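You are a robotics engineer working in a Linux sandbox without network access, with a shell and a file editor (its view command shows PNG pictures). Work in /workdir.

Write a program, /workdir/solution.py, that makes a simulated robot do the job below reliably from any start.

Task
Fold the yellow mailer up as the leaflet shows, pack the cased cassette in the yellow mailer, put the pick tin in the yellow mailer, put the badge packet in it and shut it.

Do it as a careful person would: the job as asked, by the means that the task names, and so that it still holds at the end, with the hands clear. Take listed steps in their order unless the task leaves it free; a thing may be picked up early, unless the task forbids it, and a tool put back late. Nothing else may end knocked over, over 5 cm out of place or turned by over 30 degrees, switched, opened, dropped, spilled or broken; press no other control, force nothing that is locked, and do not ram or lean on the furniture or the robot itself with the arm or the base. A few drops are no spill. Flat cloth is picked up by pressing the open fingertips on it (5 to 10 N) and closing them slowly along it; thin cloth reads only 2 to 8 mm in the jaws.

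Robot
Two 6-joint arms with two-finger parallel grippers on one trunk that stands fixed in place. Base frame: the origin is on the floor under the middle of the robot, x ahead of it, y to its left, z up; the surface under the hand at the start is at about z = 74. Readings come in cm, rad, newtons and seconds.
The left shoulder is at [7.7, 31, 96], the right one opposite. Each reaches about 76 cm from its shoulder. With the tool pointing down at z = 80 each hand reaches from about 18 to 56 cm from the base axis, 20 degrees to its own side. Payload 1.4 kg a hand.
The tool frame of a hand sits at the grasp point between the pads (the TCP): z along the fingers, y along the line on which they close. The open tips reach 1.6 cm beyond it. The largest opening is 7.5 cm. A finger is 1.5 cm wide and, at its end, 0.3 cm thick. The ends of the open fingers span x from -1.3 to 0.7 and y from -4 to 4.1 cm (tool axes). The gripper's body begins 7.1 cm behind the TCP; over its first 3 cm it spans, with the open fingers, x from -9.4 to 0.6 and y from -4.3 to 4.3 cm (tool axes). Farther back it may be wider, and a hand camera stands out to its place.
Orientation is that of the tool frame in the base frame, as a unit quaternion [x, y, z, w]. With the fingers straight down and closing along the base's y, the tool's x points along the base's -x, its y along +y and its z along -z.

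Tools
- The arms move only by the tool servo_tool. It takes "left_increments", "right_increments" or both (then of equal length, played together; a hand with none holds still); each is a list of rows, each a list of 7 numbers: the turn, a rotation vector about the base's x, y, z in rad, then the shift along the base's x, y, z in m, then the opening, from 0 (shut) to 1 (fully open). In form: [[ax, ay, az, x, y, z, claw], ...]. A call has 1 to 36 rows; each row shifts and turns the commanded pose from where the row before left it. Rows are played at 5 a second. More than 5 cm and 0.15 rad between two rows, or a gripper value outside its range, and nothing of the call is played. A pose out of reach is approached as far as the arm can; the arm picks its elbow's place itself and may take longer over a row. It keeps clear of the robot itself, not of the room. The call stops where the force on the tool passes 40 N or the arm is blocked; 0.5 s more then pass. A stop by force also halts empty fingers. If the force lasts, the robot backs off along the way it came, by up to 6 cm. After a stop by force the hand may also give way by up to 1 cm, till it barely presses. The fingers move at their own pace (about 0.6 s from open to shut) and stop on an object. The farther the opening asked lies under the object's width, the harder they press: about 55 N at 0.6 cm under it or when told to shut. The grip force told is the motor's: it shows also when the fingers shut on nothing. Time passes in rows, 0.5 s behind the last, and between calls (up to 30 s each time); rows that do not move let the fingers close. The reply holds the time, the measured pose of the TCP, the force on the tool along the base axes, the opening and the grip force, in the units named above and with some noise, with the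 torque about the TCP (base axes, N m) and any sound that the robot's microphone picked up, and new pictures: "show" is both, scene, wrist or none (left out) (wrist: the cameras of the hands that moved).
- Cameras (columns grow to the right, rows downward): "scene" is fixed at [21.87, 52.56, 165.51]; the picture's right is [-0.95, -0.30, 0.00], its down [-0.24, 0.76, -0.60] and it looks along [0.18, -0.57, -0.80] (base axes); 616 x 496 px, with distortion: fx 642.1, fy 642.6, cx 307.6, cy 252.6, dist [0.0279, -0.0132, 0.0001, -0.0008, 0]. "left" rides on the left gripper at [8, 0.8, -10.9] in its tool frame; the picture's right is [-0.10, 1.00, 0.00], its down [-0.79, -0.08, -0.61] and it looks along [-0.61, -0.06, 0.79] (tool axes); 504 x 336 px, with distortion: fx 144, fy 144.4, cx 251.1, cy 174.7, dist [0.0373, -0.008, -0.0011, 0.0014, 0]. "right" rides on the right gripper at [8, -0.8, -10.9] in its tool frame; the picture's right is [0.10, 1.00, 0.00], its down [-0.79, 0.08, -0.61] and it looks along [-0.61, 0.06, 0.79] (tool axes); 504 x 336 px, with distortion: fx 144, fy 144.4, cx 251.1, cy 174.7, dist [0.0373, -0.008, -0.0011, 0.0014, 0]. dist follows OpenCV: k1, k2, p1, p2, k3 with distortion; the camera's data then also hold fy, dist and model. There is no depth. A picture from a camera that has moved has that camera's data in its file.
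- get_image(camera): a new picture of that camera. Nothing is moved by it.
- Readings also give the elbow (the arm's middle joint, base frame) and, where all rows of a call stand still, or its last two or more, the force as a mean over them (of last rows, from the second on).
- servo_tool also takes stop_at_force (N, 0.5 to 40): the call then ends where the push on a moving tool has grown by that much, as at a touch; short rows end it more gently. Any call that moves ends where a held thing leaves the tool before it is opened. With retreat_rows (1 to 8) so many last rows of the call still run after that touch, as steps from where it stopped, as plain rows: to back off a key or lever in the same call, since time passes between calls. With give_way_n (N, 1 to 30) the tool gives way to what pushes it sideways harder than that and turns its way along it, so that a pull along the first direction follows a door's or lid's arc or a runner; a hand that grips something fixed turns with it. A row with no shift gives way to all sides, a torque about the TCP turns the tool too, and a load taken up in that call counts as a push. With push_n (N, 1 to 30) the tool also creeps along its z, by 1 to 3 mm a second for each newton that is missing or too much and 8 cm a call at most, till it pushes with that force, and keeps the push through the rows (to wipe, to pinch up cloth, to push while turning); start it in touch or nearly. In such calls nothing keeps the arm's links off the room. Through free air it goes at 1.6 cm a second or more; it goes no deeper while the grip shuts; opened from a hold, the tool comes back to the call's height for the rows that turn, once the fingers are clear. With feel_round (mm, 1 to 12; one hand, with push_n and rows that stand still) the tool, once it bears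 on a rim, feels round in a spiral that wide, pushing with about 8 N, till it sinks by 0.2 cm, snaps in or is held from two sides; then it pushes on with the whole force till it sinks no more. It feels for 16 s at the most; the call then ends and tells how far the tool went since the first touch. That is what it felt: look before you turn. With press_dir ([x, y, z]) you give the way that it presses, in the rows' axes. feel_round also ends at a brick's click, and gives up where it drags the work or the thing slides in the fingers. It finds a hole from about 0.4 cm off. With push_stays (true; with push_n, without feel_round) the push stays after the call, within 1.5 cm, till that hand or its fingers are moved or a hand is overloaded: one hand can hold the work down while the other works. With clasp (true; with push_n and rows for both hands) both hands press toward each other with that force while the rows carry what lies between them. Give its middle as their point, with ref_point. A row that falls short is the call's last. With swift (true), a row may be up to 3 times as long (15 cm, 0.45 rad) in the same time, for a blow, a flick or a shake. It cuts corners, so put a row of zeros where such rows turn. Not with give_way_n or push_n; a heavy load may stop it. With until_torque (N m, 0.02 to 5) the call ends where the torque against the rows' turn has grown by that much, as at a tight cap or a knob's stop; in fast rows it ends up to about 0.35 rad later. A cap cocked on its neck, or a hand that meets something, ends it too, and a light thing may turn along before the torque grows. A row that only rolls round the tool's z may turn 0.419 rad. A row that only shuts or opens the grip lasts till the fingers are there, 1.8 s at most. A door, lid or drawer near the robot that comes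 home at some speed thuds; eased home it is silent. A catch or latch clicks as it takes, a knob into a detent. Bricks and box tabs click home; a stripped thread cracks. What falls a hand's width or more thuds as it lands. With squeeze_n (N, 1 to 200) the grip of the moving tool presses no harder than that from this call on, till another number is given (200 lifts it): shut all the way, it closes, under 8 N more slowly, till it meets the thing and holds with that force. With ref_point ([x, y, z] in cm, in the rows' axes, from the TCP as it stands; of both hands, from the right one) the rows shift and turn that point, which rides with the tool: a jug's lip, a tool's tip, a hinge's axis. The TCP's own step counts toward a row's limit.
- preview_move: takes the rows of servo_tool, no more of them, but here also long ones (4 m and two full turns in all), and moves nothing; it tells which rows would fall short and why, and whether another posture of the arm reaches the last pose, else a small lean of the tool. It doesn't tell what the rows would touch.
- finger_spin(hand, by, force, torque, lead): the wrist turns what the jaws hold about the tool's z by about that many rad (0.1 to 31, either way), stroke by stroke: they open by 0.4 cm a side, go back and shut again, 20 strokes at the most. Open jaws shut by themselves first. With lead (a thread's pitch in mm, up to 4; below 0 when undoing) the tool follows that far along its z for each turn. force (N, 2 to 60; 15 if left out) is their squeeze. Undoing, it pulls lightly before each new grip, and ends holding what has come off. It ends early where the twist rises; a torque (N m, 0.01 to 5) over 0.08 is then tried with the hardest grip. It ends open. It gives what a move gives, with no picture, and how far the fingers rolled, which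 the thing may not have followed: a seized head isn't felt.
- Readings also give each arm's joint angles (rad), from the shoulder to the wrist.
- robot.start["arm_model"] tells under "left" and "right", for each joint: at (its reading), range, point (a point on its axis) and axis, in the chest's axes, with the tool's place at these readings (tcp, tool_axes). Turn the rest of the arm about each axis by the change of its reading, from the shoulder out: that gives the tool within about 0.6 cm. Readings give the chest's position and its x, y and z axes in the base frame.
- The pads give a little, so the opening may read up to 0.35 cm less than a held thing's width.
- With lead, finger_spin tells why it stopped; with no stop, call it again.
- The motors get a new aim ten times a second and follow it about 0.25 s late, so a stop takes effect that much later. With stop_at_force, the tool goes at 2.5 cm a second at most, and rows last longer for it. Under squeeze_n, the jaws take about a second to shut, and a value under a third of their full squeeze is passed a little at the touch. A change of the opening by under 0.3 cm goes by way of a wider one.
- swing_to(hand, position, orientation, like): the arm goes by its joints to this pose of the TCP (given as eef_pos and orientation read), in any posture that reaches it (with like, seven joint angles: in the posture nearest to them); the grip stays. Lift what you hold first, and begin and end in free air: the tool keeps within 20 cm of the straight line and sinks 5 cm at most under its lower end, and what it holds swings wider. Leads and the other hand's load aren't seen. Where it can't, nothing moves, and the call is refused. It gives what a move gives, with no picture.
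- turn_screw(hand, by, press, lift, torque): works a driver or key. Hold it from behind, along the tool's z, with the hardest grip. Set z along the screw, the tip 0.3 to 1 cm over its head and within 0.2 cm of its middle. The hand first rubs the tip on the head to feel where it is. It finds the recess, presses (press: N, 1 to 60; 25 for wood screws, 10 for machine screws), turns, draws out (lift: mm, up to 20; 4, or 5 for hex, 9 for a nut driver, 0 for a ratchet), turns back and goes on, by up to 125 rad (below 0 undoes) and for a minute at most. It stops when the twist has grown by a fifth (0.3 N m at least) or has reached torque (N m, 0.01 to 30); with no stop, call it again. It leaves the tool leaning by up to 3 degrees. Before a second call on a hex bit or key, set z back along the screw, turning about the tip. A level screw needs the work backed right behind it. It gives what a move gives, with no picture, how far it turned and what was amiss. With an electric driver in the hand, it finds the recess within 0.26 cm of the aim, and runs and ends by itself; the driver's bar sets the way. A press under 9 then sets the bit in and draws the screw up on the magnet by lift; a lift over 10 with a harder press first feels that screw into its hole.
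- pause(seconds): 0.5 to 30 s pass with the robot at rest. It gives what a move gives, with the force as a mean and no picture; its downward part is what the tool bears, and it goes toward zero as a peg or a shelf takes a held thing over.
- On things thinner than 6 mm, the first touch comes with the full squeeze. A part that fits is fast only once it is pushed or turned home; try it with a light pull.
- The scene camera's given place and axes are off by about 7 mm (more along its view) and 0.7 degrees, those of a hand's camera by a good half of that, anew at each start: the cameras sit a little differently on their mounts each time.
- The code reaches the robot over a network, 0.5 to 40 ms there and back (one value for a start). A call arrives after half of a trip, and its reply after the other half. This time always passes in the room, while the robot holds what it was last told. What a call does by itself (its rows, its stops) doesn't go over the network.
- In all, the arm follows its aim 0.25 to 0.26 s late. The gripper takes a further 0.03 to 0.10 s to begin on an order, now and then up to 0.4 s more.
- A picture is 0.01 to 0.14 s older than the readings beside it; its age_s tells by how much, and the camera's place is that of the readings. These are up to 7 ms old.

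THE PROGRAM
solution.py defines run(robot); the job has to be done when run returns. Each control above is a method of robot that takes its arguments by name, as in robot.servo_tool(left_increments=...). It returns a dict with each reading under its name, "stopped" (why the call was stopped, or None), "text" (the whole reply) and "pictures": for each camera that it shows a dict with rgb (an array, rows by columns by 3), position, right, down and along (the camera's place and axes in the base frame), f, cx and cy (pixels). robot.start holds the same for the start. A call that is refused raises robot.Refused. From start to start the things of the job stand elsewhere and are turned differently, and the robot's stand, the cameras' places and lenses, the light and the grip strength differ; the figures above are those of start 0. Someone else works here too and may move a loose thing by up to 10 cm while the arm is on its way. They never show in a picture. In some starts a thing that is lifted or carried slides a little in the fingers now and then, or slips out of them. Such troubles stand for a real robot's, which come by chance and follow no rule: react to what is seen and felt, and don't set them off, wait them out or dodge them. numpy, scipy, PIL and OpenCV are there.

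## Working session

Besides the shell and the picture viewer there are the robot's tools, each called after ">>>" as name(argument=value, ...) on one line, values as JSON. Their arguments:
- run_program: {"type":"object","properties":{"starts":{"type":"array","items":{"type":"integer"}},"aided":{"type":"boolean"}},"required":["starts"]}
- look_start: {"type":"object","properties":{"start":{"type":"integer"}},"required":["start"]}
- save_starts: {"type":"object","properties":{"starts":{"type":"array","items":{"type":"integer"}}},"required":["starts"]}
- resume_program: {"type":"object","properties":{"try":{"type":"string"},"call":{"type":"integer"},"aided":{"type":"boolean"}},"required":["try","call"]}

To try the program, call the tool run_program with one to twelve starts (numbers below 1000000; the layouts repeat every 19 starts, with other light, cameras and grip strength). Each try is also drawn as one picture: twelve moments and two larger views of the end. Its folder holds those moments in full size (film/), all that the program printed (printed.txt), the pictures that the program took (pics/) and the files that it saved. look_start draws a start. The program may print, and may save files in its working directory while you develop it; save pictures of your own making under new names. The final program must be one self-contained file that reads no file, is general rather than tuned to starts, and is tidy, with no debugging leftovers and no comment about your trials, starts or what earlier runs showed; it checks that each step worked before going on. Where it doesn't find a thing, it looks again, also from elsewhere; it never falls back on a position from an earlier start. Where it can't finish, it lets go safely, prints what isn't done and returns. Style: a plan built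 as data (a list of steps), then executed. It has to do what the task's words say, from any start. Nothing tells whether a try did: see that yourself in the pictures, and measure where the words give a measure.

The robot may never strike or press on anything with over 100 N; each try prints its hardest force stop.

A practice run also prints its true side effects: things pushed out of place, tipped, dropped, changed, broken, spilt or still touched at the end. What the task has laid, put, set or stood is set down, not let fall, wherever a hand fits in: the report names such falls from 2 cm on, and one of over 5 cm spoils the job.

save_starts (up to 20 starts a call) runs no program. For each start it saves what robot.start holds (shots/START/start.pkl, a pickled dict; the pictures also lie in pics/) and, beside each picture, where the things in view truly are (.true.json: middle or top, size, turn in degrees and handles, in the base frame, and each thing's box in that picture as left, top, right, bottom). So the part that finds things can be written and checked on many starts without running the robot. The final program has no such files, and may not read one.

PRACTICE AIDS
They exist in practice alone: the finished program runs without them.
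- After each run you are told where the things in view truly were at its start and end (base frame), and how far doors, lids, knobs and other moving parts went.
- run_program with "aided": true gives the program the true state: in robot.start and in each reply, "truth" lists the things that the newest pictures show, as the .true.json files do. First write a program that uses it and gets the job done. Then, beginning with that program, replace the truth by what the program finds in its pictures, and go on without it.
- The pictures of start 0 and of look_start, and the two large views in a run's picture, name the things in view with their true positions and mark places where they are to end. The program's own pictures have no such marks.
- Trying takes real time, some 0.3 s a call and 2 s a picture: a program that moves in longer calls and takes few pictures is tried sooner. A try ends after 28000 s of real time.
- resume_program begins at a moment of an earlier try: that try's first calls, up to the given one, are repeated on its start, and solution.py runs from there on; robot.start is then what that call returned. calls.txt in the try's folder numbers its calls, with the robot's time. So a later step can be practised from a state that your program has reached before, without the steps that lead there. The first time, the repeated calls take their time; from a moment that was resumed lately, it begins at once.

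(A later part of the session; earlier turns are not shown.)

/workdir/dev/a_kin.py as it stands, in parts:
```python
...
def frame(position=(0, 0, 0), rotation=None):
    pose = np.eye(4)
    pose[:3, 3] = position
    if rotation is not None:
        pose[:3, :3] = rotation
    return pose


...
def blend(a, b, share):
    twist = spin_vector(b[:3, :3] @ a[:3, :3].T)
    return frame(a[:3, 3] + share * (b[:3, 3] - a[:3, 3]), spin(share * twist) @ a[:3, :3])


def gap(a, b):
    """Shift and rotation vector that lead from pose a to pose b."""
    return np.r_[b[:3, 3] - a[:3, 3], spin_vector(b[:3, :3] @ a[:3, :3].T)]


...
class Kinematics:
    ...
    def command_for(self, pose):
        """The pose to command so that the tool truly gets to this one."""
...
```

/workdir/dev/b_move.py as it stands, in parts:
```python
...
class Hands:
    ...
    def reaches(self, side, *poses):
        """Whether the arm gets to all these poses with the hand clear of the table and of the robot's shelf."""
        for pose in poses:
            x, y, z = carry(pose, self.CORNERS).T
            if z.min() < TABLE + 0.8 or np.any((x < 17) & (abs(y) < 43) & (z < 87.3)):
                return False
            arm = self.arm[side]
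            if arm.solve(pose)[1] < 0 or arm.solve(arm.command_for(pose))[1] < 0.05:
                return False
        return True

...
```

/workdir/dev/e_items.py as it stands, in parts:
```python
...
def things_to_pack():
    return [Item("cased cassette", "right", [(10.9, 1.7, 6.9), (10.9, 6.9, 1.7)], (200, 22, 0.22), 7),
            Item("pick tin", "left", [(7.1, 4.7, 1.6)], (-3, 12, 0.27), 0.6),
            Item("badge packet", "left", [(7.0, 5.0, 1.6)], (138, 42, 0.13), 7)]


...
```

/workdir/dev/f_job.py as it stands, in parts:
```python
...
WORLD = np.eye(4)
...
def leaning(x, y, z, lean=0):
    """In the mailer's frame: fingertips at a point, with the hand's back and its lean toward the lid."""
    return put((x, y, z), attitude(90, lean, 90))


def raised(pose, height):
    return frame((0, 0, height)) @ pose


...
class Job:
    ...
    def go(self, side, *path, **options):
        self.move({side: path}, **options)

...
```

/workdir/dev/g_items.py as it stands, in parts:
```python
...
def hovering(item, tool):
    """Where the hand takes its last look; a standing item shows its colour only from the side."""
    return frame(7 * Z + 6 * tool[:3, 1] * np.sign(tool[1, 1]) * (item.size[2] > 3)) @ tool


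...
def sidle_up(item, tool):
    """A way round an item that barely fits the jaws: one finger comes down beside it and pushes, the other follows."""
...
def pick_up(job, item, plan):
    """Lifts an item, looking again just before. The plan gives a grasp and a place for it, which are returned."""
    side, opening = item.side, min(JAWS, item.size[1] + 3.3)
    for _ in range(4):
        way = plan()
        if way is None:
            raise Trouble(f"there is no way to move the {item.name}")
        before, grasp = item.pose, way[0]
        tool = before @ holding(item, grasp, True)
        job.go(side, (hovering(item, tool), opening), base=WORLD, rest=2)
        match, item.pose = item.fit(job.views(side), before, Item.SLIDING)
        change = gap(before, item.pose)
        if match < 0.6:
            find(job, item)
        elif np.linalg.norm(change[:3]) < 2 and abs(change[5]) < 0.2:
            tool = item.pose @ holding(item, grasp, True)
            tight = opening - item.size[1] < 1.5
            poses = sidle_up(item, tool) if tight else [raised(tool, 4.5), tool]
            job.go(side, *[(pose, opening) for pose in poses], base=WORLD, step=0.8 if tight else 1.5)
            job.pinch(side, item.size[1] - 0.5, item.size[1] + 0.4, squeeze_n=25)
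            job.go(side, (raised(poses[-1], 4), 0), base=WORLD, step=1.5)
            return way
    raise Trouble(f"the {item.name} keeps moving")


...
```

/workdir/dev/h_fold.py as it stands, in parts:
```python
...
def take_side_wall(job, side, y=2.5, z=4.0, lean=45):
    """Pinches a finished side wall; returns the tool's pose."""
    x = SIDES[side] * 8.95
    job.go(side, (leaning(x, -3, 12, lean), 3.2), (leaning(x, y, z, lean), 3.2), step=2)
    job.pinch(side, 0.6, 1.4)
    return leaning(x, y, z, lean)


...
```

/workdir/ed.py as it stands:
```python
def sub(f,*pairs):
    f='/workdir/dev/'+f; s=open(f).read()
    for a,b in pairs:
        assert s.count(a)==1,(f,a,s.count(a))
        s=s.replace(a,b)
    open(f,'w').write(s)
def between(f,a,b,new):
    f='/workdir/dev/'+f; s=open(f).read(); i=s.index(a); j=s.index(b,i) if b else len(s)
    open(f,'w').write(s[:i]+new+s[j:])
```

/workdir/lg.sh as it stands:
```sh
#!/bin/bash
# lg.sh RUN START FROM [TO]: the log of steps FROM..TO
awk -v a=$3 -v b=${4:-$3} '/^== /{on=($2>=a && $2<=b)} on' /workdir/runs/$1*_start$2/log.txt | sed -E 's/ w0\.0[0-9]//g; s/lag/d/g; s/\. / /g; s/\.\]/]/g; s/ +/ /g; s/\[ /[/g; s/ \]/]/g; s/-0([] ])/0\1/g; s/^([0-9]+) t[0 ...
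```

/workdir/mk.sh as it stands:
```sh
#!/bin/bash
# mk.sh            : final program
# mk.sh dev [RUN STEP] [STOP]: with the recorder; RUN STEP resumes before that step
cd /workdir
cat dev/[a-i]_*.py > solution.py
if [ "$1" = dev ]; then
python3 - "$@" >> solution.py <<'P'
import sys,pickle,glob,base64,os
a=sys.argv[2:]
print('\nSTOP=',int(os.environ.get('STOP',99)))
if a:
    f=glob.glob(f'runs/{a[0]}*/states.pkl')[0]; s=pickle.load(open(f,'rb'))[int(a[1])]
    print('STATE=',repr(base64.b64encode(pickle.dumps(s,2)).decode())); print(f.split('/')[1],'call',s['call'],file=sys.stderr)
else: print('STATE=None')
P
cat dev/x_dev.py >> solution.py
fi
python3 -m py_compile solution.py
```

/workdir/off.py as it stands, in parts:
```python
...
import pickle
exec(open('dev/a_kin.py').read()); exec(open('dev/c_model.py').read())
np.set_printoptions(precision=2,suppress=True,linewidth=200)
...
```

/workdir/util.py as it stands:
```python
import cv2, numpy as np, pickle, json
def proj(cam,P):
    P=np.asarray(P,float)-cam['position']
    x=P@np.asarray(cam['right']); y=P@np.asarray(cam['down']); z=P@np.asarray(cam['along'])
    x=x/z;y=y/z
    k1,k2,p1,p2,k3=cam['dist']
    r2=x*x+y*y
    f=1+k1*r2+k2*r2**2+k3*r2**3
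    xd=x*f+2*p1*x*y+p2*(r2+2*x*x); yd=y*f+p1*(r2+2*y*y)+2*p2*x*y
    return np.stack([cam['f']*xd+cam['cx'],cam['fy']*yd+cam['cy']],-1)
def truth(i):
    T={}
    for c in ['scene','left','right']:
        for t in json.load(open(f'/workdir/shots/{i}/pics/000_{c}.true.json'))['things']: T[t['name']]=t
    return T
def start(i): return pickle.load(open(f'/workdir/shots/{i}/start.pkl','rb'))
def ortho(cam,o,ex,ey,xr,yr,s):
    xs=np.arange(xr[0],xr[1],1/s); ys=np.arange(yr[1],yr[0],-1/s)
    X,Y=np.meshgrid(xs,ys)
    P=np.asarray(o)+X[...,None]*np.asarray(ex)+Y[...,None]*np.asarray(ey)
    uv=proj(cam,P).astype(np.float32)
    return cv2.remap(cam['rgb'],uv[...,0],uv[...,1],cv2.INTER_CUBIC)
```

```bash
cd /workdir && ./lg.sh 072 29 13 | cut -c1-200; cat dry.py
```

```text
== 13 roll the left wall in call 354 t 480
355 1302>930 L[-16.5 -2.1 1.7] d[0 0.1 -0.2] F[0 -2 3] w7.47
356 1302>931 L[-16.5 -2.3 -0.1] d[0 0.3 -2] F[-4 -13 34] w7.43
357 1310>898 R[16.3 -0.1 10.3] d[0.1 0.1 0.1] F[-1 0 -2] w7.49
358 1469>1312 R[9 8.1 12.4] d[0.1 0 -0.2] F[7 -12 -3] w3.06
 LOOK36 pics..140 ok 0.86/466 0.6s M[35.7 3.8 73.8 -91.4] err[-0.9 -0.3 -0.4] 
362 1469>1314 R[8.9 7.9 5.7] d[0.2 0.1 -0.5] F[5 -9 0] w3.06
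363 1469>1315 R[8.9 8 5.7] d[0.2 0 -0.5] F[1 0 1] w0.19
364 1571>1470 R[8.8 2.7 5] d[0.3 -0.1 -0.5] F[0 1 3] w0.19 | bw=92
365 1473>898 L[-16.3 -2.2 7.4] d[0 0.3 0.2] F[1 1 -3] w7.46
 LOOK37 pics..143 ok 0.83/511 0.4s M[36 3.7 74 -90.9] err[-0.6 -0.4 0.1] bw=93(92)
369 1518>1500 R[9.4 2.8 5.1] d[0.4 -0.2 -0.5] F[-2 1 0] w0.19 L[-26.7 0.5 9.1] d[0.2 0.1 -0.1] F[1 -2 0] | row=8 M[36.6 4 75.4 -91 8]
370 1518>1501 L[-22.4 0.7 1.5] d[0.6 -0.1 -0.1] F[-4 2 -4]
371 1518>1502 R[9.2 2.9 5.1] d[-0.2 -0.3 -0.5] F[2 0 1] w0.19 L[-19.8 0.6 4.9] d[0.4 0 0.3] F[-2 1 -2] | row=1 bw=89 lwt=9 low=22 liw=8 M[36.7 3.4 74.2 -90 0]
372 1518>1503 L[-9.7 0.5 10.8] d[0.4 0 0.1] F[-2 6 -3] | lbe=89 lwt=6 low=82 liw=5
 LOOK38 pics..146 ok 0.87/448 0.4s M[35.9 2.9 74 -90.4] err[-0.8 -0.5 -0.4] low=83(82)
376 1572>1519 L[-8.7 0.9 8.4] d[0.1 -0.3 -0.6] F[-1 -2 1] w6.19 | lwt=34 low=90 liw=14
377 1572>1523 L[-7.5 1.2 4.1] d[-0.9 -0.6 -0.7] F[0 -2 1] w5.59 | lwt=88 liw=48
378 1577>1538 L[-9 1.3 3.3] d[-0.9 -0.7 -0.7] F[-2 -2 5] w1.66 g12 | lwt=68 liw=112
379 1577>1540 L[-8.8 1.3 3.6] d[-1.1 -0.7 -1] F[-4 -3 6] w1.39 g48 | lwt=60 liw=120
380 1577>1541 L[-8.7 0.8 3.4] d[-0.2 -0.3 -0.3] F[3 2 2] w0.80 g48
381 1577>1543 L[-8.7 0.7 3.2] d[-0.1 -0.1 -0.2] F[1 1 0] w0.98 g1 | lwt=70 liw=110
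382 1577>1545 L[-8.6 1 1.1] d[-0.2 -0.7 -2.1] F[-2 -5 19] w0.97 | lwt=86 liw=95 !heard: click, click
383 1577>1545 L[-8.7 1.1 1] d[-0.2 -1 -2.7] F[-3 -7 25] w0.99 g2 | lwt=91 liw=90
384 1577>1548 L[-9.3 0.2 2] d[0.4 0.4 0.6] F[0 0 -4] w1.05 g4 | rbe=95 M[36 3.8 74.5 -86 2]
385 1577>1553 L[-9.1 0.4 2.9] d[0.2 0.1 0.1] F[3 3 -4] w2.54
386 1578>1563 L[-9.2 0.4 2.9] d[0.2 0.1 0.2] F[0 0 0] w3.23
387 1578>1564 L[-9.8 -1.7 9.9] d[0.2 0.2 0.2] F[0 0 -2] w3.23
388 1565>962 L[-22.3 -2.1 16.9] d[0 0.1 -0.1] F[1 -1 -1] w4.03
389 1580>1328 R[8 2.7 5] d[0.2 -0.1 -0.4] F[1 0 0] w2.97 | rbe=90 M[36.1 3.7 74.1 -87 0]
390 1580>1329 R[7.8 -0.5 10] d[0.3 -0.2 -0.1] F[-2 1 -2] w2.97
391 1581>962 R[19.7 -1.8 17.3] d[0 0 -0.1] F[-1 -2 0] w4.02
 LOOK39 pics..149 ok 0.85/756 0.5s M[35.4 3.1 73.8 -86.6] err[-0.7 -0.6 0.4] bw=88(88)
# dry run of the plan against a robot that just follows its commands
import time,pickle,sys,glob
for f in sorted(glob.glob('/workdir/dev/[a-i]_*.py')): exec(open(f).read())
from util import truth
np.set_printoptions(precision=1,suppress=True,linewidth=200)
class Robot:
    class Refused(Exception): pass
    def __init__(s,i):
        s.start=pickle.load(open(f'/workdir/shots/{i}/start.pkl','rb')); s.tr=truth(i); s.rows=0
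        s.T={h:frame(s.start[h+'_eef_pos'],Rotation.from_quat(s.start[h+'_orientation']).as_matrix()) for h in SIDES}; s.w={h:7.5 for h in SIDES}; s.notes={}
    def reply(s):
        r={'stopped':None,'text':'heard: click'}
        for h,T in s.T.items():
            r[h+'_eef_pos']=T[:3,3]; r[h+'_orientation']=Rotation.from_matrix(T[:3,:3]).as_quat(); r[h+'_force']=[0,0,27]; r[h+'_gripper_width']=s.w[h]
        return r
    def note(s,k,v):
        k=(s.step,k); s.notes[k]=min(v,s.notes.get(k,v))
    def servo_tool(s,**k):
        for n in range(max(len(k.get(h+'_increments',[])) for h in SIDES)):
            s.rows+=1
            for h in SIDES:
                if h+'_increments' not in k: continue
                row=k[h+'_increments'][n]; assert np.linalg.norm(row[:3])<0.15 and np.linalg.norm(row[3:6])<0.05,row
                T=s.T[h].copy(); T[:3,:3]=spin(row[:3])@T[:3,:3]; T[:3,3]+=100*np.array(row[3:6]); s.T[h]=T; s.w[h]=row[6]*7.5
                q=carry(T,Hands.CORNERS); d=np.maximum(q[:,0]-16,np.maximum(q[:,2]-86.3,abs(q[:,1])-42)).min()
                if d<0.7: s.note('plate '+h[0],d)
                if q[:,2].min()<74.5: s.note('table '+h[0],q[:,2].min()-74)
                room=s.H.arm[h].solve(T)[1]
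                if room<0.04: s.note('room '+h[0],room*100)
            a,b=(carry(s.T[h],BODY[:,:3]) for h in SIDES); d=(np.linalg.norm(a[:,None]-b,axis=2)-BODY[:,3:]-BODY[:,3]).min()
            if d<1: s.note('hands',d)
        return s.reply()
    def pause(s,**k): return s.reply()
BODY=beads(((-4.4,0,-11,3.2),(-4.4,0,-24,4.0)),((0,0,-11,0.8),(8,0,-11,1.6)),*[((x,-3,-8.5,1.7),(x,3,-8.5,1.7)) for x in(-0.8,-4.4,-8)])
def survey_(job):
    r=job.robot; tr=r.tr; m=job.mailer; V=[m.view(c,p) for c,p in r.start['pictures'].items()]
    t=tr['yellow mailer']; m.pose=frame([*t['centre'][:2],TABLE],turn(Z,t['yaw']))
    for n,it in job.items.items(): it.pose=frame(tr[n]['centre'],turn(Z,tr[n]['yaw']))
    V=[m.view(c,p) for c,p in r.start['pictures'].items()]; job.room=Room(V,m,job.items.values()); job.views=lambda *a:V
    t0=time.time(); job.middle=best_middle(job); r.log+=f'mid {job.middle} {time.time()-t0:.0f}s'; job.stand_by()
def look(job,doubt=1):
    for k,v in job.unsure.items():
        if v==(0,60): job.folds[k]+=10
    job.unsure={}
Job.look=look; Job.check_hold=lambda *a:0; Item.search=lambda *a:1; Item.fit=lambda s,v,p,f:(1,p); Item.shows=lambda *a:1; find=lambda *a:0
import traceback
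old=set_down
def set_down(job,item,tool,above,base):
    if base is not None: job.robot.log+=f' [{item.name.split()[1]} {job.hands.aim[item.side][:2,3].round()}->{tool[:2,3].round()} lean {np.degrees(np.arccos(-tool[2,2])):.0f}]'
    old(job,item,tool,above,base)
for i in map(int,sys.argv[1:]) if sys.argv[1:] else range(19):
    r=Robot(i); job=Job(r); r.H=job.hands; r.log=''
    for n,st in enumerate(PLAN):
        r.step=n
        if n==3: job.mailer.pose=frame([*np.random.uniform(-2,2,2),0])@flat_place(job,job.middle)@frame(rotation=turn(Z,np.random.uniform(-6,6)))
        try: (survey_ if n==0 else st.act)(job,*st.arguments)
        except Trouble as e:
            r.log+=f' FAIL {n} {e} {[(a.name,a.lineno) for a in traceback.extract_tb(e.__traceback__)[1:3]]}'; break
    print(i,'x',job.room and job.room.near,r.rows,r.log,' '.join(f'{k[0]}:{k[1]} {v:.1f}' for k,v in r.notes.items()))
```

```bash
cd /workdir && cat ed.py && python3 - <<'E'
from ed import *
sub('dev/h_fold.py','(leaning(x, -3, 12, lean), 3.2), (leaning(x, y, z, lean), 3.2)','(leaning(x, 0.5, 12, lean), 3.2), (leaning(x, y, z, lean), 3.2)')
sub('dev/g_items.py','frame(7 * Z + 6 * tool[:3, 1]','frame(7 * Z + 12 * tool[:3, 1]')
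sub('dev/g_items.py','''        if match < 0.6:
            find''','''        if match < 0.5:
            find''')
sub('dev/g_items.py','''poses = sidle_up(item, tool) if tight else [raised(tool, 4.5), tool]
            job.go(side, *[(pose, opening) for pose in poses], base=WORLD, step=0.8 if tight else 1.5)''','''poses = sidle_up(item, tool) if tight else [raised(tool, 4.5), tool]
            job.go(side, (raised(tool, 6), opening), base=WORLD)
            job.go(side, *[(pose, opening) for pose in poses], base=WORLD, step=0.8 if tight else 1.5)''')
sub('dev/e_items.py','(200, 22, 0.22)','(200, 22, 0.19)')
sub('dev/a_kin.py','(x < 17) & (abs(y) < 43) & (z < 87.3)','(x < 17.5) & (abs(y) < 43) & (z < 88)')
E
python3 t21.py; (python3 dry.py 0 1 2 3 4 5 6 7 8 9 & python3 dry.py 10 11 12 13 14 15 16 17 18; wait) | sort -n | cut -c1-260; ./mk.sh dev 072_start29 14
```

```text
def sub(f,*pairs):
    f='/workdir/dev/'+f; s=open(f).read()
    for a,b in pairs:
        assert s.count(a)==1,(f,a,s.count(a))
        s=s.replace(a,b)
    open(f,'w').write(s)
def between(f,a,b,new):
    f='/workdir/dev/'+f; s=open(f).read(); i=s.index(a); j=s.index(b,i) if b else len(s)
    open(f,'w').write(s[:i]+new+s[j:])
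070_start19 356 0.87 0.88 [0.3 0.2] -2.9 [10.9  6.9  1.7]
070_start19 373 0.88 0.88 [0.2 0.2] -1.4 [10.9  6.9  1.7]
070_start21 353 0.86 0.90 [-0.1 -0.3] 0.0 [10.9  6.9  1.7]
070_start21 370 0.85 0.86 [-0.2 -0.3] -2.1 [10.9  6.9  1.7]
071_start20 26 0.08 0.00 [0.7 0.6] 0.0 [10.9  1.7  6.9]
071_start20 30 0.06 0.00 [0.7 0.6] 0.0 [10.9  1.7  6.9]
071_start21 26 0.36 0.32 [-0.2 -0. ] 0.7 [10.9  1.7  6.9]
071_start21 30 0.32 0.32 [-0.  -0.3] 0.0 [10.9  1.7  6.9]
071_start29 26 0.0 0.00 [0.7 0.5] 0.0 [10.9  1.7  6.9]
071_start29 34 0.0 0.00 [0.7 0.5] 0.0 [10.9  1.7  6.9]
072_start20 26 0.55 0.56 [-1.7 -0.9] -0.7 [10.9  1.7  6.9]
072_start20 30 0.49 0.48 [-0.6 -0.8] 0.0 [10.9  1.7  6.9]
072_start21 26 0.62 0.70 [0. 0.] 0.0 [10.9  1.7  6.9]
072_start21 130 0.37 0.29 [ 1.7 -0.5] -5.0 [10.9  1.7  6.9]
072_start21 134 0.4 0.41 [ 0.8 -0.1] 0.0 [10.9  1.7  6.9]
072_start29 26 0.63 0.59 [ 0.2 -0.5] -2.9 [10.9  1.7  6.9]
072_start29 209 0.67 0.68 [-0.7 -0.5] 0.0 [10.9  1.7  6.9]
0 x 19.5 1598 mid -6 1s [cassette [ 45. -39.]->[ 36. -39.] lean 0] [cassette [ 36. -39.]->[ 51. -36.] lean 0] [tin [65. 20.]->[48. 21.] lean 40] 14:plate l 0.5
1 x 31.5 1573 mid 2 2s [cassette [ 44. -31.]->[ 39. -32.] lean 0] [cassette [ 39. -32.]->[ 51. -27.] lean 0] 
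2 x 29.0 1675 mid -6 2s [cassette [ 56. -41.]->[ 35. -41.] lean 15] [tin [47. 21.]->[39. 26.] lean 0] [cassette [ 36. -40.]->[ 48. -38.] lean 0] [packet [68. 10.]->[60. 21.] lean 48] 14:plate l 0.5
3 x 17.5 1593 mid -6 2s [packet [37. 21.]->[52. 24.] lean 0] [tin [40.  9.]->[53. 13.] lean 0] 14:plate l 0.5
4 x 18.0 1639 mid -6 3s [cassette [ 52. -38.]->[ 35. -39.] lean 15] [packet [28. 20.]->[51. 27.] lean 0] [tin [49.  8.]->[60. 32.] lean 30] [cassette [ 36. -39.]->[ 51. -37.] lean 0] 14:plate l 0.5
5 x 21.0 1552 mid -6 1s [packet [51. 20.]->[51. 26.] lean 0] [cassette [ 35. -38.]->[ 52. -36.] lean 0] 14:plate l 0.5
6 x 17.5 1616 mid -4 2s [cassette [ 50. -36.]->[ 32. -37.] lean 15] [tin [27. 22.]->[27. 24.] lean 0] [cassette [ 33. -38.]->[ 49. -36.] lean 0] 14:plate l 0.5
7 x 25.5 1594 mid -6 2s [tin [45. 19.]->[36. 26.] lean 0] [packet [34.  5.]->[58. 20.] lean 0] 14:plate l 0.5
8 x 31.0 1643 mid 4 3s [cassette [ 57. -31.]->[ 38. -32.] lean 30] [tin [58. 32.]->[59. 33.] lean 15] [cassette [ 39. -32.]->[ 49. -27.] lean 0] 
9 x 25.5 1544 mid -8 3s [packet [42. 17.]->[31. 23.] lean 0] [tin [51. 10.]->[59. 10.] lean 30] 14:plate l 0.5
10 x 17.0 1601 mid 2 6s [cassette [ 44. -30.]->[ 33. -30.] lean 0] [packet [34. 33.]->[34. 33.] lean 0] [cassette [ 33. -30.]->[ 49. -28.] lean 0] 14:plate l 0.5
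11 x 21.5 1648 mid -4 7s [cassette [ 49. -35.]->[ 36. -36.] lean 0] [tin [42. 25.]->[43. 27.] lean 0] [packet [33. 21.]->[30. 26.] lean 0] [cassette [ 35. -36.]->[ 55. -36.] lean 15] 14:plate l 0.5
12 x 21.0 1573 mid -2 1s [cassette [ 41. -32.]->[ 30. -33.] lean 0] [cassette [ 30. -33.]->[ 54. -31.] lean 0] 14:plate l 0.5
13 x 18.0 1587 mid 0 1s [tin [50. 20.]->[55. 21.] lean 0] [packet [22. 34.]->[24. 32.] lean 20] 14:plate l 0.5
14 x 29.5 1575 mid 0 1s [packet [51. 26.]->[59. 26.] lean 15] [tin [69. 14.]->[51. 21.] lean 48] 
15 x 20.0 1581 mid 2 9s [packet [39. 22.]->[54. 22.] lean 0] [tin [56. 13.]->[60. 26.] lean 30] 14:plate l 0.5
16 x 31.0 1494 mid -6 7s [tin [47. 17.]->[37. 26.] lean 0] 
17 x 18.5 1584 mid 0 2s [packet [33. 25.]->[52. 30.] lean 0] [tin [21. 13.]->[55. 20.] lean 20] 14:plate l 0.5
18 x 16.0 1568 mid -4 1s [tin [38. 18.]->[25. 26.] lean 0] [packet [51.  8.]->[56. 15.] lean 15] 14:plate l 0.5Traceback (most recent call last):
  File "<stdin>", line 2, in <module>
  File "/workdir/ed.py", line 2, in sub
    f='/workdir/dev/'+f; s=open(f).read()
                           ~~~~^^^
FileNotFoundError: [Errno 2] No such file or directory: '/workdir/dev/dev/h_fold.py'
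072_start29 call 394
```

```bash
cd /workdir && python3 - <<'E'
from ed import *
sub('h_fold.py',('(leaning(x, -3, 12, lean), 3.2), (leaning(x, y, z, lean), 3.2)','(leaning(x, 0.5, 12, lean), 3.2), (leaning(x, y, z, lean), 3.2)'))
sub('g_items.py',('frame(7 * Z + 6 * tool[:3, 1]','frame(7 * Z + 12 * tool[:3, 1]'),
('''        if match < 0.6:
            find''','''        if match < 0.5:
            find'''),
('''            job.go(side, *[(pose, opening) for pose in poses], base=WORLD, step=0.8 if tight else 1.5)''','''            job.go(side, (raised(tool, 6), opening), base=WORLD)
            job.go(side, *[(pose, opening) for pose in poses], base=WORLD, step=0.8 if tight else 1.5)'''))
sub('e_items.py',('(200, 22, 0.22)','(200, 22, 0.19)'))
sub('a_kin.py',('(x < 17) & (abs(y) < 43) & (z < 87.3)','(x < 17.5) & (abs(y) < 43) & (z < 88)'))
E
python3 t21.py | tail -7; (python3 dry.py 0 1 2 3 4 5 6 7 8 9 & python3 dry.py 10 11 12 13 14 15 16 17 18; wait) | sort -n | sed -E 's/\[[a-z]+ \[[^]]*\]->\[[^]]*\] lean [0-9]+\]/m/g'| cut -c1-260; ./mk.sh dev 072_start29 14
```

```text
072_start20 26 0.55 0.58 [-1.7 -0.9] -0.7 [10.9  1.7  6.9]
072_start20 30 0.49 0.50 [-2.2 -0.8] 1.4 [10.9  1.7  6.9]
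072_start21 26 0.62 0.74 [0. 0.] 0.0 [10.9  1.7  6.9]
072_start21 130 0.37 0.54 [0.6 0. ] 0.0 [10.9  1.7  6.9]
072_start21 134 0.4 0.58 [ 0.3 -0.1] -1.4 [10.9  1.7  6.9]
072_start29 26 0.63 0.63 [ 0.2 -0.4] -3.6 [10.9  1.7  6.9]
072_start29 209 0.67 0.71 [-0.7 -0.5] 0.0 [10.9  1.7  6.9]
0 x 19.5 1594 mid -6 1s m m m 
1 x 31.5 1557 mid 2 3s m m 
2 x 29.0 1650 mid -6 2s m m m m 
3 x 17.5 1589 mid -6 2s m m 
4 x 18.0 1632 mid -6 3s m m m m 
5 x 21.0 1536 mid -6 1s m m 
6 x 17.5 1613 mid -4 2s m m m 
7 x 25.5 1590 mid -6 2s m m 
8 x 31.0 1636 mid 4 3s m m m 
9 x 25.5 1540 mid -8 3s m m 
10 x 17.0 1595 mid 2 8s m m m 
11 x 21.5 1642 mid -4 8s m m m m 
12 x 21.0 1570 mid -2 1s m m 
13 x 18.0 1583 mid 0 1s m m 
14 x 29.5 1569 mid 0 1s m m 
15 x 20.0 1576 mid 2 8s m m 
16 x 31.0 1490 mid -6 7s m 
17 x 18.5 1579 mid 0 2s m m 
18 x 16.0 1564 mid -4 1s m m Traceback (most recent call last):
  File "<stdin>", line 10, in <module>
  File "/workdir/ed.py", line 4, in sub
    assert s.count(a)==1,(f,a,s.count(a))
           ^^^^^^^^^^^^^
AssertionError: ('/workdir/dev/a_kin.py', '(x < 17) & (abs(y) < 43) & (z < 87.3)', 0)
072_start29 call 394
```

```bash
cd /workdir && python3 - <<'E'
from ed import *
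sub('b_move.py',('(x < 17) & (abs(y) < 43) & (z < 87.3)','(x < 17.5) & (abs(y) < 43) & (z < 88)'))
E
./mk.sh dev 072_start29 14; nproc; (python3 dry.py 0 1 2 3 4 5 6 7 8 9 > d1.txt 2>&1 &  python3 dry.py 10 11 12 13 14 15 16 17 18 > d2.txt 2>&1 &) 
```

```text
2072_start29 call 394
```

>>> resume_program(try="072_start29", call=394, aided=true)

```text
start 29: the program ran to its end; ended at 571 s after 37 calls; force stops 1, the hardest at 40 N; side effects: none; picture: runs/073_start29/film.png
truly, at the start (base frame, cm): yellow mailer middle [27.3, 4.9, 74.1], turned -65.0 degrees; cased cassette middle [43.7, -29.6, 77.4], turned -3.0 degrees; yellow mailer inside top [27.6, 5.1, 74.3], turned -65.0 degrees; pick tin middle [49.7, 34.9, 74.8], turned -50.0 degrees; badge packet middle [34.1, 32.8, 74.8], turned -130.0 degrees; yellow mailer right outer wall middle [32.7, -6.9, 74.1], turned to -0.0 degrees (shut 90.0, open 0.0); yellow mailer right front ear middle [23.6, -9.6, 74.1], turned to -0.0 degrees (shut 90.0, open 0.0); yellow mailer right wall top middle [34.4, -10.5, 74.1], turned to 0.0 degrees (shut 90.0, open 0.0); yellow mailer front wall middle [18.6, 0.9, 74.1], turned to -0.0 degrees (shut 90.0, open 0.0); yellow mailer right inner wall middle [36.1, -14.0, 74.1], turned to 0.0 degrees (shut 90.0, open 0.0); yellow mailer right back ear middle [40.7, -1.7, 74.1], turned to 0.0 degrees (shut 90.0, open 0.0); yellow mailer back wall middle [36.0, 9.0, 74.1], turned to -0.0 degrees (shut 90.0, open 0.0); yellow mailer left back ear middle [30.9, 19.5, 74.1], turned to 0.0 degrees (shut 90.0, open 0.0); yellow mailer left lid wing middle [39.9, 22.8, 74.1], turned to 0.0 degrees (shut 90.0, open 0.0); yellow mailer left wall top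 middle [20.2, 20.4, 74.1], turned to 0.0 degrees (shut 90.0, open 0.0); yellow mailer left outer wall middle [21.8, 16.7, 74.1], turned to -0.0 degrees (shut 90.0, open 0.0)
truly, at the end (base frame, cm): yellow mailer middle [42.6, 4.5, 74.1], turned -90.0 degrees; cased cassette middle [48.1, -26.9, 77.4], turned 20.0 degrees; yellow mailer inside top [43.0, 4.5, 74.3], turned -90.0 degrees; pick tin middle [50.7, 34.6, 74.8], turned -19.0 degrees; badge packet middle [29.5, 37.0, 74.8], turned 108.0 degrees; yellow mailer right front ear middle [33.3, -7.1, 75.2], turned to -1.4 degrees (shut 90.0, open 0.0); yellow mailer left front ear middle [33.4, 16.2, 75.3], turned to 0.9 degrees (shut 90.0, open 0.0); yellow mailer right inner wall middle [42.5, -16.4, 74.2], turned to -0.1 degrees (shut 90.0, open 0.0); yellow mailer right wall top middle [42.5, -12.5, 74.2], turned to 0.1 degrees (shut 90.0, open 0.0); yellow mailer left inner wall middle [42.6, 25.4, 74.2], turned to -0.2 degrees (shut 90.0, open 0.0); yellow mailer left wall top middle [42.6, 21.5, 74.2], turned to 0.1 degrees (shut 90.0, open 0.0); yellow mailer right outer wall middle [42.5, -8.5, 74.2], turned to 0.0 degrees (shut 90.0, open 0.0); yellow mailer left outer wall middle [42.6, 17.5, 74.2], turned to 0.2 degrees (shut 90.0, open 0.0); yellow mailer right back ear middle [49.4, -4.5, 78.4], turned to 89.6 degrees (shut 90.0, open 0.0); yellow mailer left back ear middle [49.5, 13.9, 78.4], turned to 80.9 degrees (shut 90.0, open 0.0); yellow mailer front wall middle [33.2, 4.6, 75.3], turned to 18.6 degrees (shut 90.0, open 0.0)
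truly, parts that move: yellow mailer right outer wall turns from 90 (shut) to 0 (open) degrees: -0 at the start, -0 to 0.2 on the way, 0 at the end; yellow mailer right front ear turns from 90 (shut) to 0 (open) degrees: -0 at the start, -1.4 to 0.2 on the way, -1.4 at the end; yellow mailer right wall top turns from 90 (shut) to 0 (open) degrees: 0 at the start, 0 to 0.2 on the way, 0.1 at the end; yellow mailer front wall turns from 90 (shut) to 0 (open) degrees: -0 at the start, -0 to 50.2 on the way, 18.6 at the end; yellow mailer right inner wall turns from 90 (shut) to 0 (open) degrees: 0 at the start, -0.1 to 0 on the way, -0.1 at the end; yellow mailer right back ear turns from 90 (shut) to 0 (open) degrees: 0 at the start, 0 to 172 on the way, 89.6 at the end; yellow mailer back wall turns from 90 (shut) to 0 (open) degrees: -0 at the start, -0.2 to 84.7 on the way, 39.9 at the end; yellow mailer left back ear turns from 90 (shut) to 0 (open) degrees: 0 at the start, 0 to 172 on the way, 80.9 at the end
Trouble (roll the right wall in): the left fingers read 0.0 cm.
Trouble while letting go: row 1 steps farther than a row can; nothing moved.
Not yet done: roll the right wall in.
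Trouble (roll the right wall in): the left fingers read 0.0 cm.
Trouble while letting go: the mailer does not look as expected.
Not yet done: roll the right wall in.
Trouble (roll the right wall in): the left fingers read 0.0 cm.
Trouble while letting go: the mailer does not look as expected.
Not yet done: roll the right wall in.
Trouble (roll the right wall in): the left fingers read 0.0 cm.
Trouble while letting go: the mailer does not look as expected.
Not yet done: roll the right wall in.
FAILED at 14 roll the right wall in t 570.9
```

```bash
cd /workdir && ls runs/073_start29; head -c 1500 runs/073_start29/log.txt; echo; diff <(cut -c1-150 runs/072_start29/calls.txt) <(cut -c1-150 runs/073_start29/calls.txt) | head -20; sed -n 160,172p runs/072_start29/calls.txt | cut -c1-200; cat d1.txt d2.txt | sort -n | sed -E 's/\[[a-z]+ \[[^]]*\]->\[[^]]*\] lean [0-9]+\]/m/g'| cut -c1-260
```

```text
calls.txt
film
film.png
log.txt
looks.pkl
pics
printed.txt
solution.py
states.pkl
== 14 roll the right wall in call 394 t 529
395 t532 roll_wall:1575>take_side_wa:1481 L[-8.8 1.6 8.2] lag[0.3 1. -4. ] F[0 -1 4] w3.20 | bw=40 M[ 42.6   4.5  74.1 -90.    0. ] cassette[ 48.1 -26.9  77.4  20.   90. ] tin[ 50.7  34.6  74.8 -19.    0. ] packet[ 29.5  37.   74.8 108.    0. ]
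396 t533 roll_wall:1575>take_side_wa:1482 L[-8.8 1.6 8.2] lag[0.3 1. -4. ] F[0 0 1] w0.02
# Trouble (roll the right wall in): the left fingers read 0.0 cm.
397 t534 recover:1774>let_go:1763 R[19.3 -2.5 17.7] lag[0.3 -0.1 -0.3] F[0 1 0] w5.01
# Trouble while letting go: row 1 steps farther than a row can; nothing moved.
# Not yet done: roll the right wall in.
398 t536 roll_wall:1575>take_side_wa:1481 L[-9. 2.5 4.2] lag[0. 0. 0.] F[1 -1 3] w3.22
399 t538 roll_wall:1575>take_side_wa:1482 L[-9. 2.5 4.1] lag[0. 0. 0.1] F[0 0 1] w0.00
# Trouble (roll the right wall in): the left fingers read 0.0 cm.
400 t539 recover:1774>let_go:1763 R[19.1 -2.5 17.9] lag[0.2 -0. -0.2] F[1 -1 -1] w6.00
401 t540 recover:1774>let_go:1763 L[-9.1 2.4 4. ] lag[0.1 0.1 0.2] F[-1 -1 1] w3.00
402 t541 recover:1774>let_go:1765 L[-8.9 -0.5 6.2] lag[-0.1 -0.1 0.4] F[1 2 -3] w3.00
403 t543 let_go:1766>stand_by:962 R[19.6 -2.6 17.7] lag[0.3 -0.1 -0.5] F[0 0 1] w3.99 L[-22.1 -0.3 16.9] lag[0.1 0.1 0.2] F[-1 0 -1] w3.99
404 t544 reset:257>swing_to:1872 R[20. -2.6 17.3] lag[-0. -0. -0.1] F[-1 1 1] w3.99
405 t545 reset:257>swing_to:1872 L[-21.9 -0.2 17.2] lag[-0. 0. -0.] F[-2 -4 -2] w3.99
   LOOK0 pics..3 FAILED 0.10/789 1.5s M[ 35.
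53c53
< 53 83.0 s servo_tool
---
> 53 82.9 s servo_tool
57,58c57,58
< 57 88.6 s swing_to
< 58 88.6 s get_image
---
> 57 88.5 s swing_to
> 58 88.5 s get_image
65,66c65,66
< 65 100.8 s servo_tool
< 66 102.9 s servo_tool
---
> 65 100.7 s servo_tool
> 66 102.8 s servo_tool
70,227c70,227
< 70 110.8 s servo_tool
< 71 111.9 s servo_tool
< 72 115.5 s servo_tool
160 196.1 s get_image
161 196.1 s get_image
162 196.2 s get_image
163 198.3 s servo_tool
164 200.3 s servo_tool
165 201.6 s servo_tool
166 202.7 s servo_tool
167 203.8 s servo_tool
168 205.0 s servo_tool
169 208.2 s servo_tool
170 208.9 s swing_to
171 209.7 s swing_to
172 209.7 s get_image
0 x 19.5 1594 mid -6 1s m m m 
1 x 31.5 1559 mid 2 2s m m 
2 x 29.0 1649 mid -6 3s m m m m 
3 x 17.5 1586 mid -6 3s m m 
4 x 18.0 1634 mid -6 3s m m m m 
5 x 21.0 1536 mid -6 1s m m 
6 x 17.5 1614 mid -4 2s m m m 
7 x 25.5 1591 mid -6 2s m m 
8 x 31.0 1638 mid 4 3s m m m 
9 x 25.5 1540 mid -8 3s m m 
10 x 17.0 1596 mid 2 6s m m m 
11 x 21.5 1640 mid -4 6s m m m m 
12 x 21.0 1570 mid -2 1s m m 
13 x 18.0 1585 mid 0 1s m m 
14 x 29.5 1571 mid 0 1s m m 
15 x 20.0 1571 mid 2 8s m m 
16 x 31.0 1488 mid -6 7s m 
17 x 18.5 1580 mid 0 2s m m 
18 x 16.0 1564 mid -4 2s m m 
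```

View /workdir/runs/073_start29/film.png

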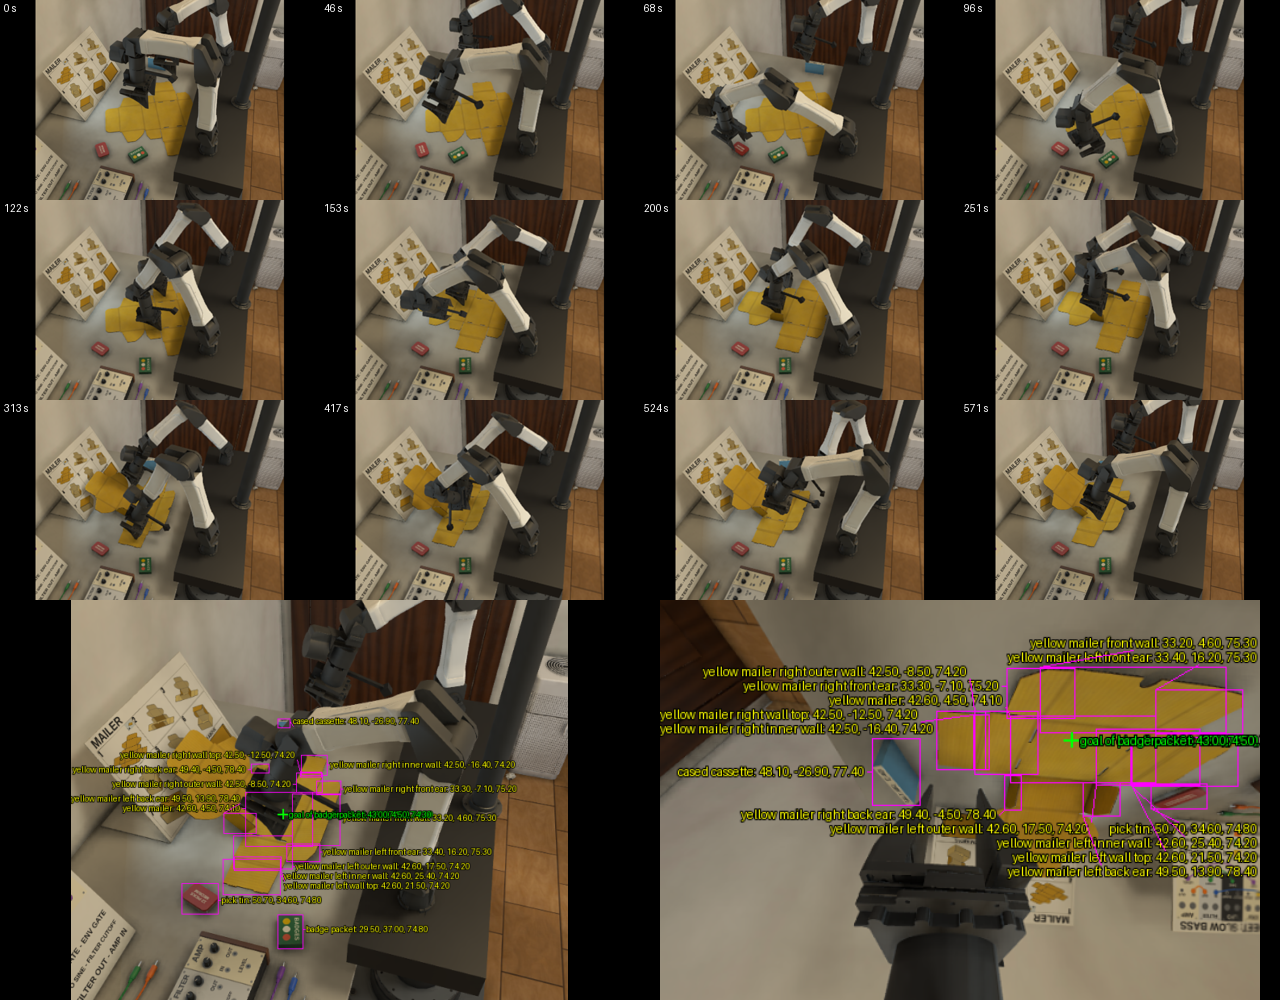

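```bash
cd /workdir && python3 - <<'E'
from ed import *
between('b_move.py','''            goals = {side: path[min(leg''','''        for side in rows:
            for pose, _ in rows[side]:''','''            goals = {side: path[min(leg, len(path) - 1)] for side, path in paths.items()}
            starts = {side: rows[side][-1] if rows[side] else (self.command[side], self.opening[side]) for side in paths}
            ends = {side: self.arm[side].command_for(goals[side][0]) for side in paths}
            spans = [gap(starts[side][0], ends[side]) for side in paths]
            count = max(max(np.linalg.norm(s[:3]) / step, np.linalg.norm(s[3:]) / 0.13) for s in spans)
            count = max(1, int(np.ceil(count - 0.1)))
            legs += [leg] * count
            for side, (goal, opening) in goals.items():
                start, before = starts[side]
                rows[side] += [(blend(start, ends[side], share), before + share * (opening - before))
                               for share in np.arange(1, count + 1) / count]
                aims[side] = goal
''')
E
python3 dry.py 3 | cut -c1-200; ./mk.sh dev
```

```text
3 x 17.5 1569 mid -6 1s [packet [37. 21.]->[52. 24.] lean 0] [tin [40.  9.]->[53. 13.] lean 0] 
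```

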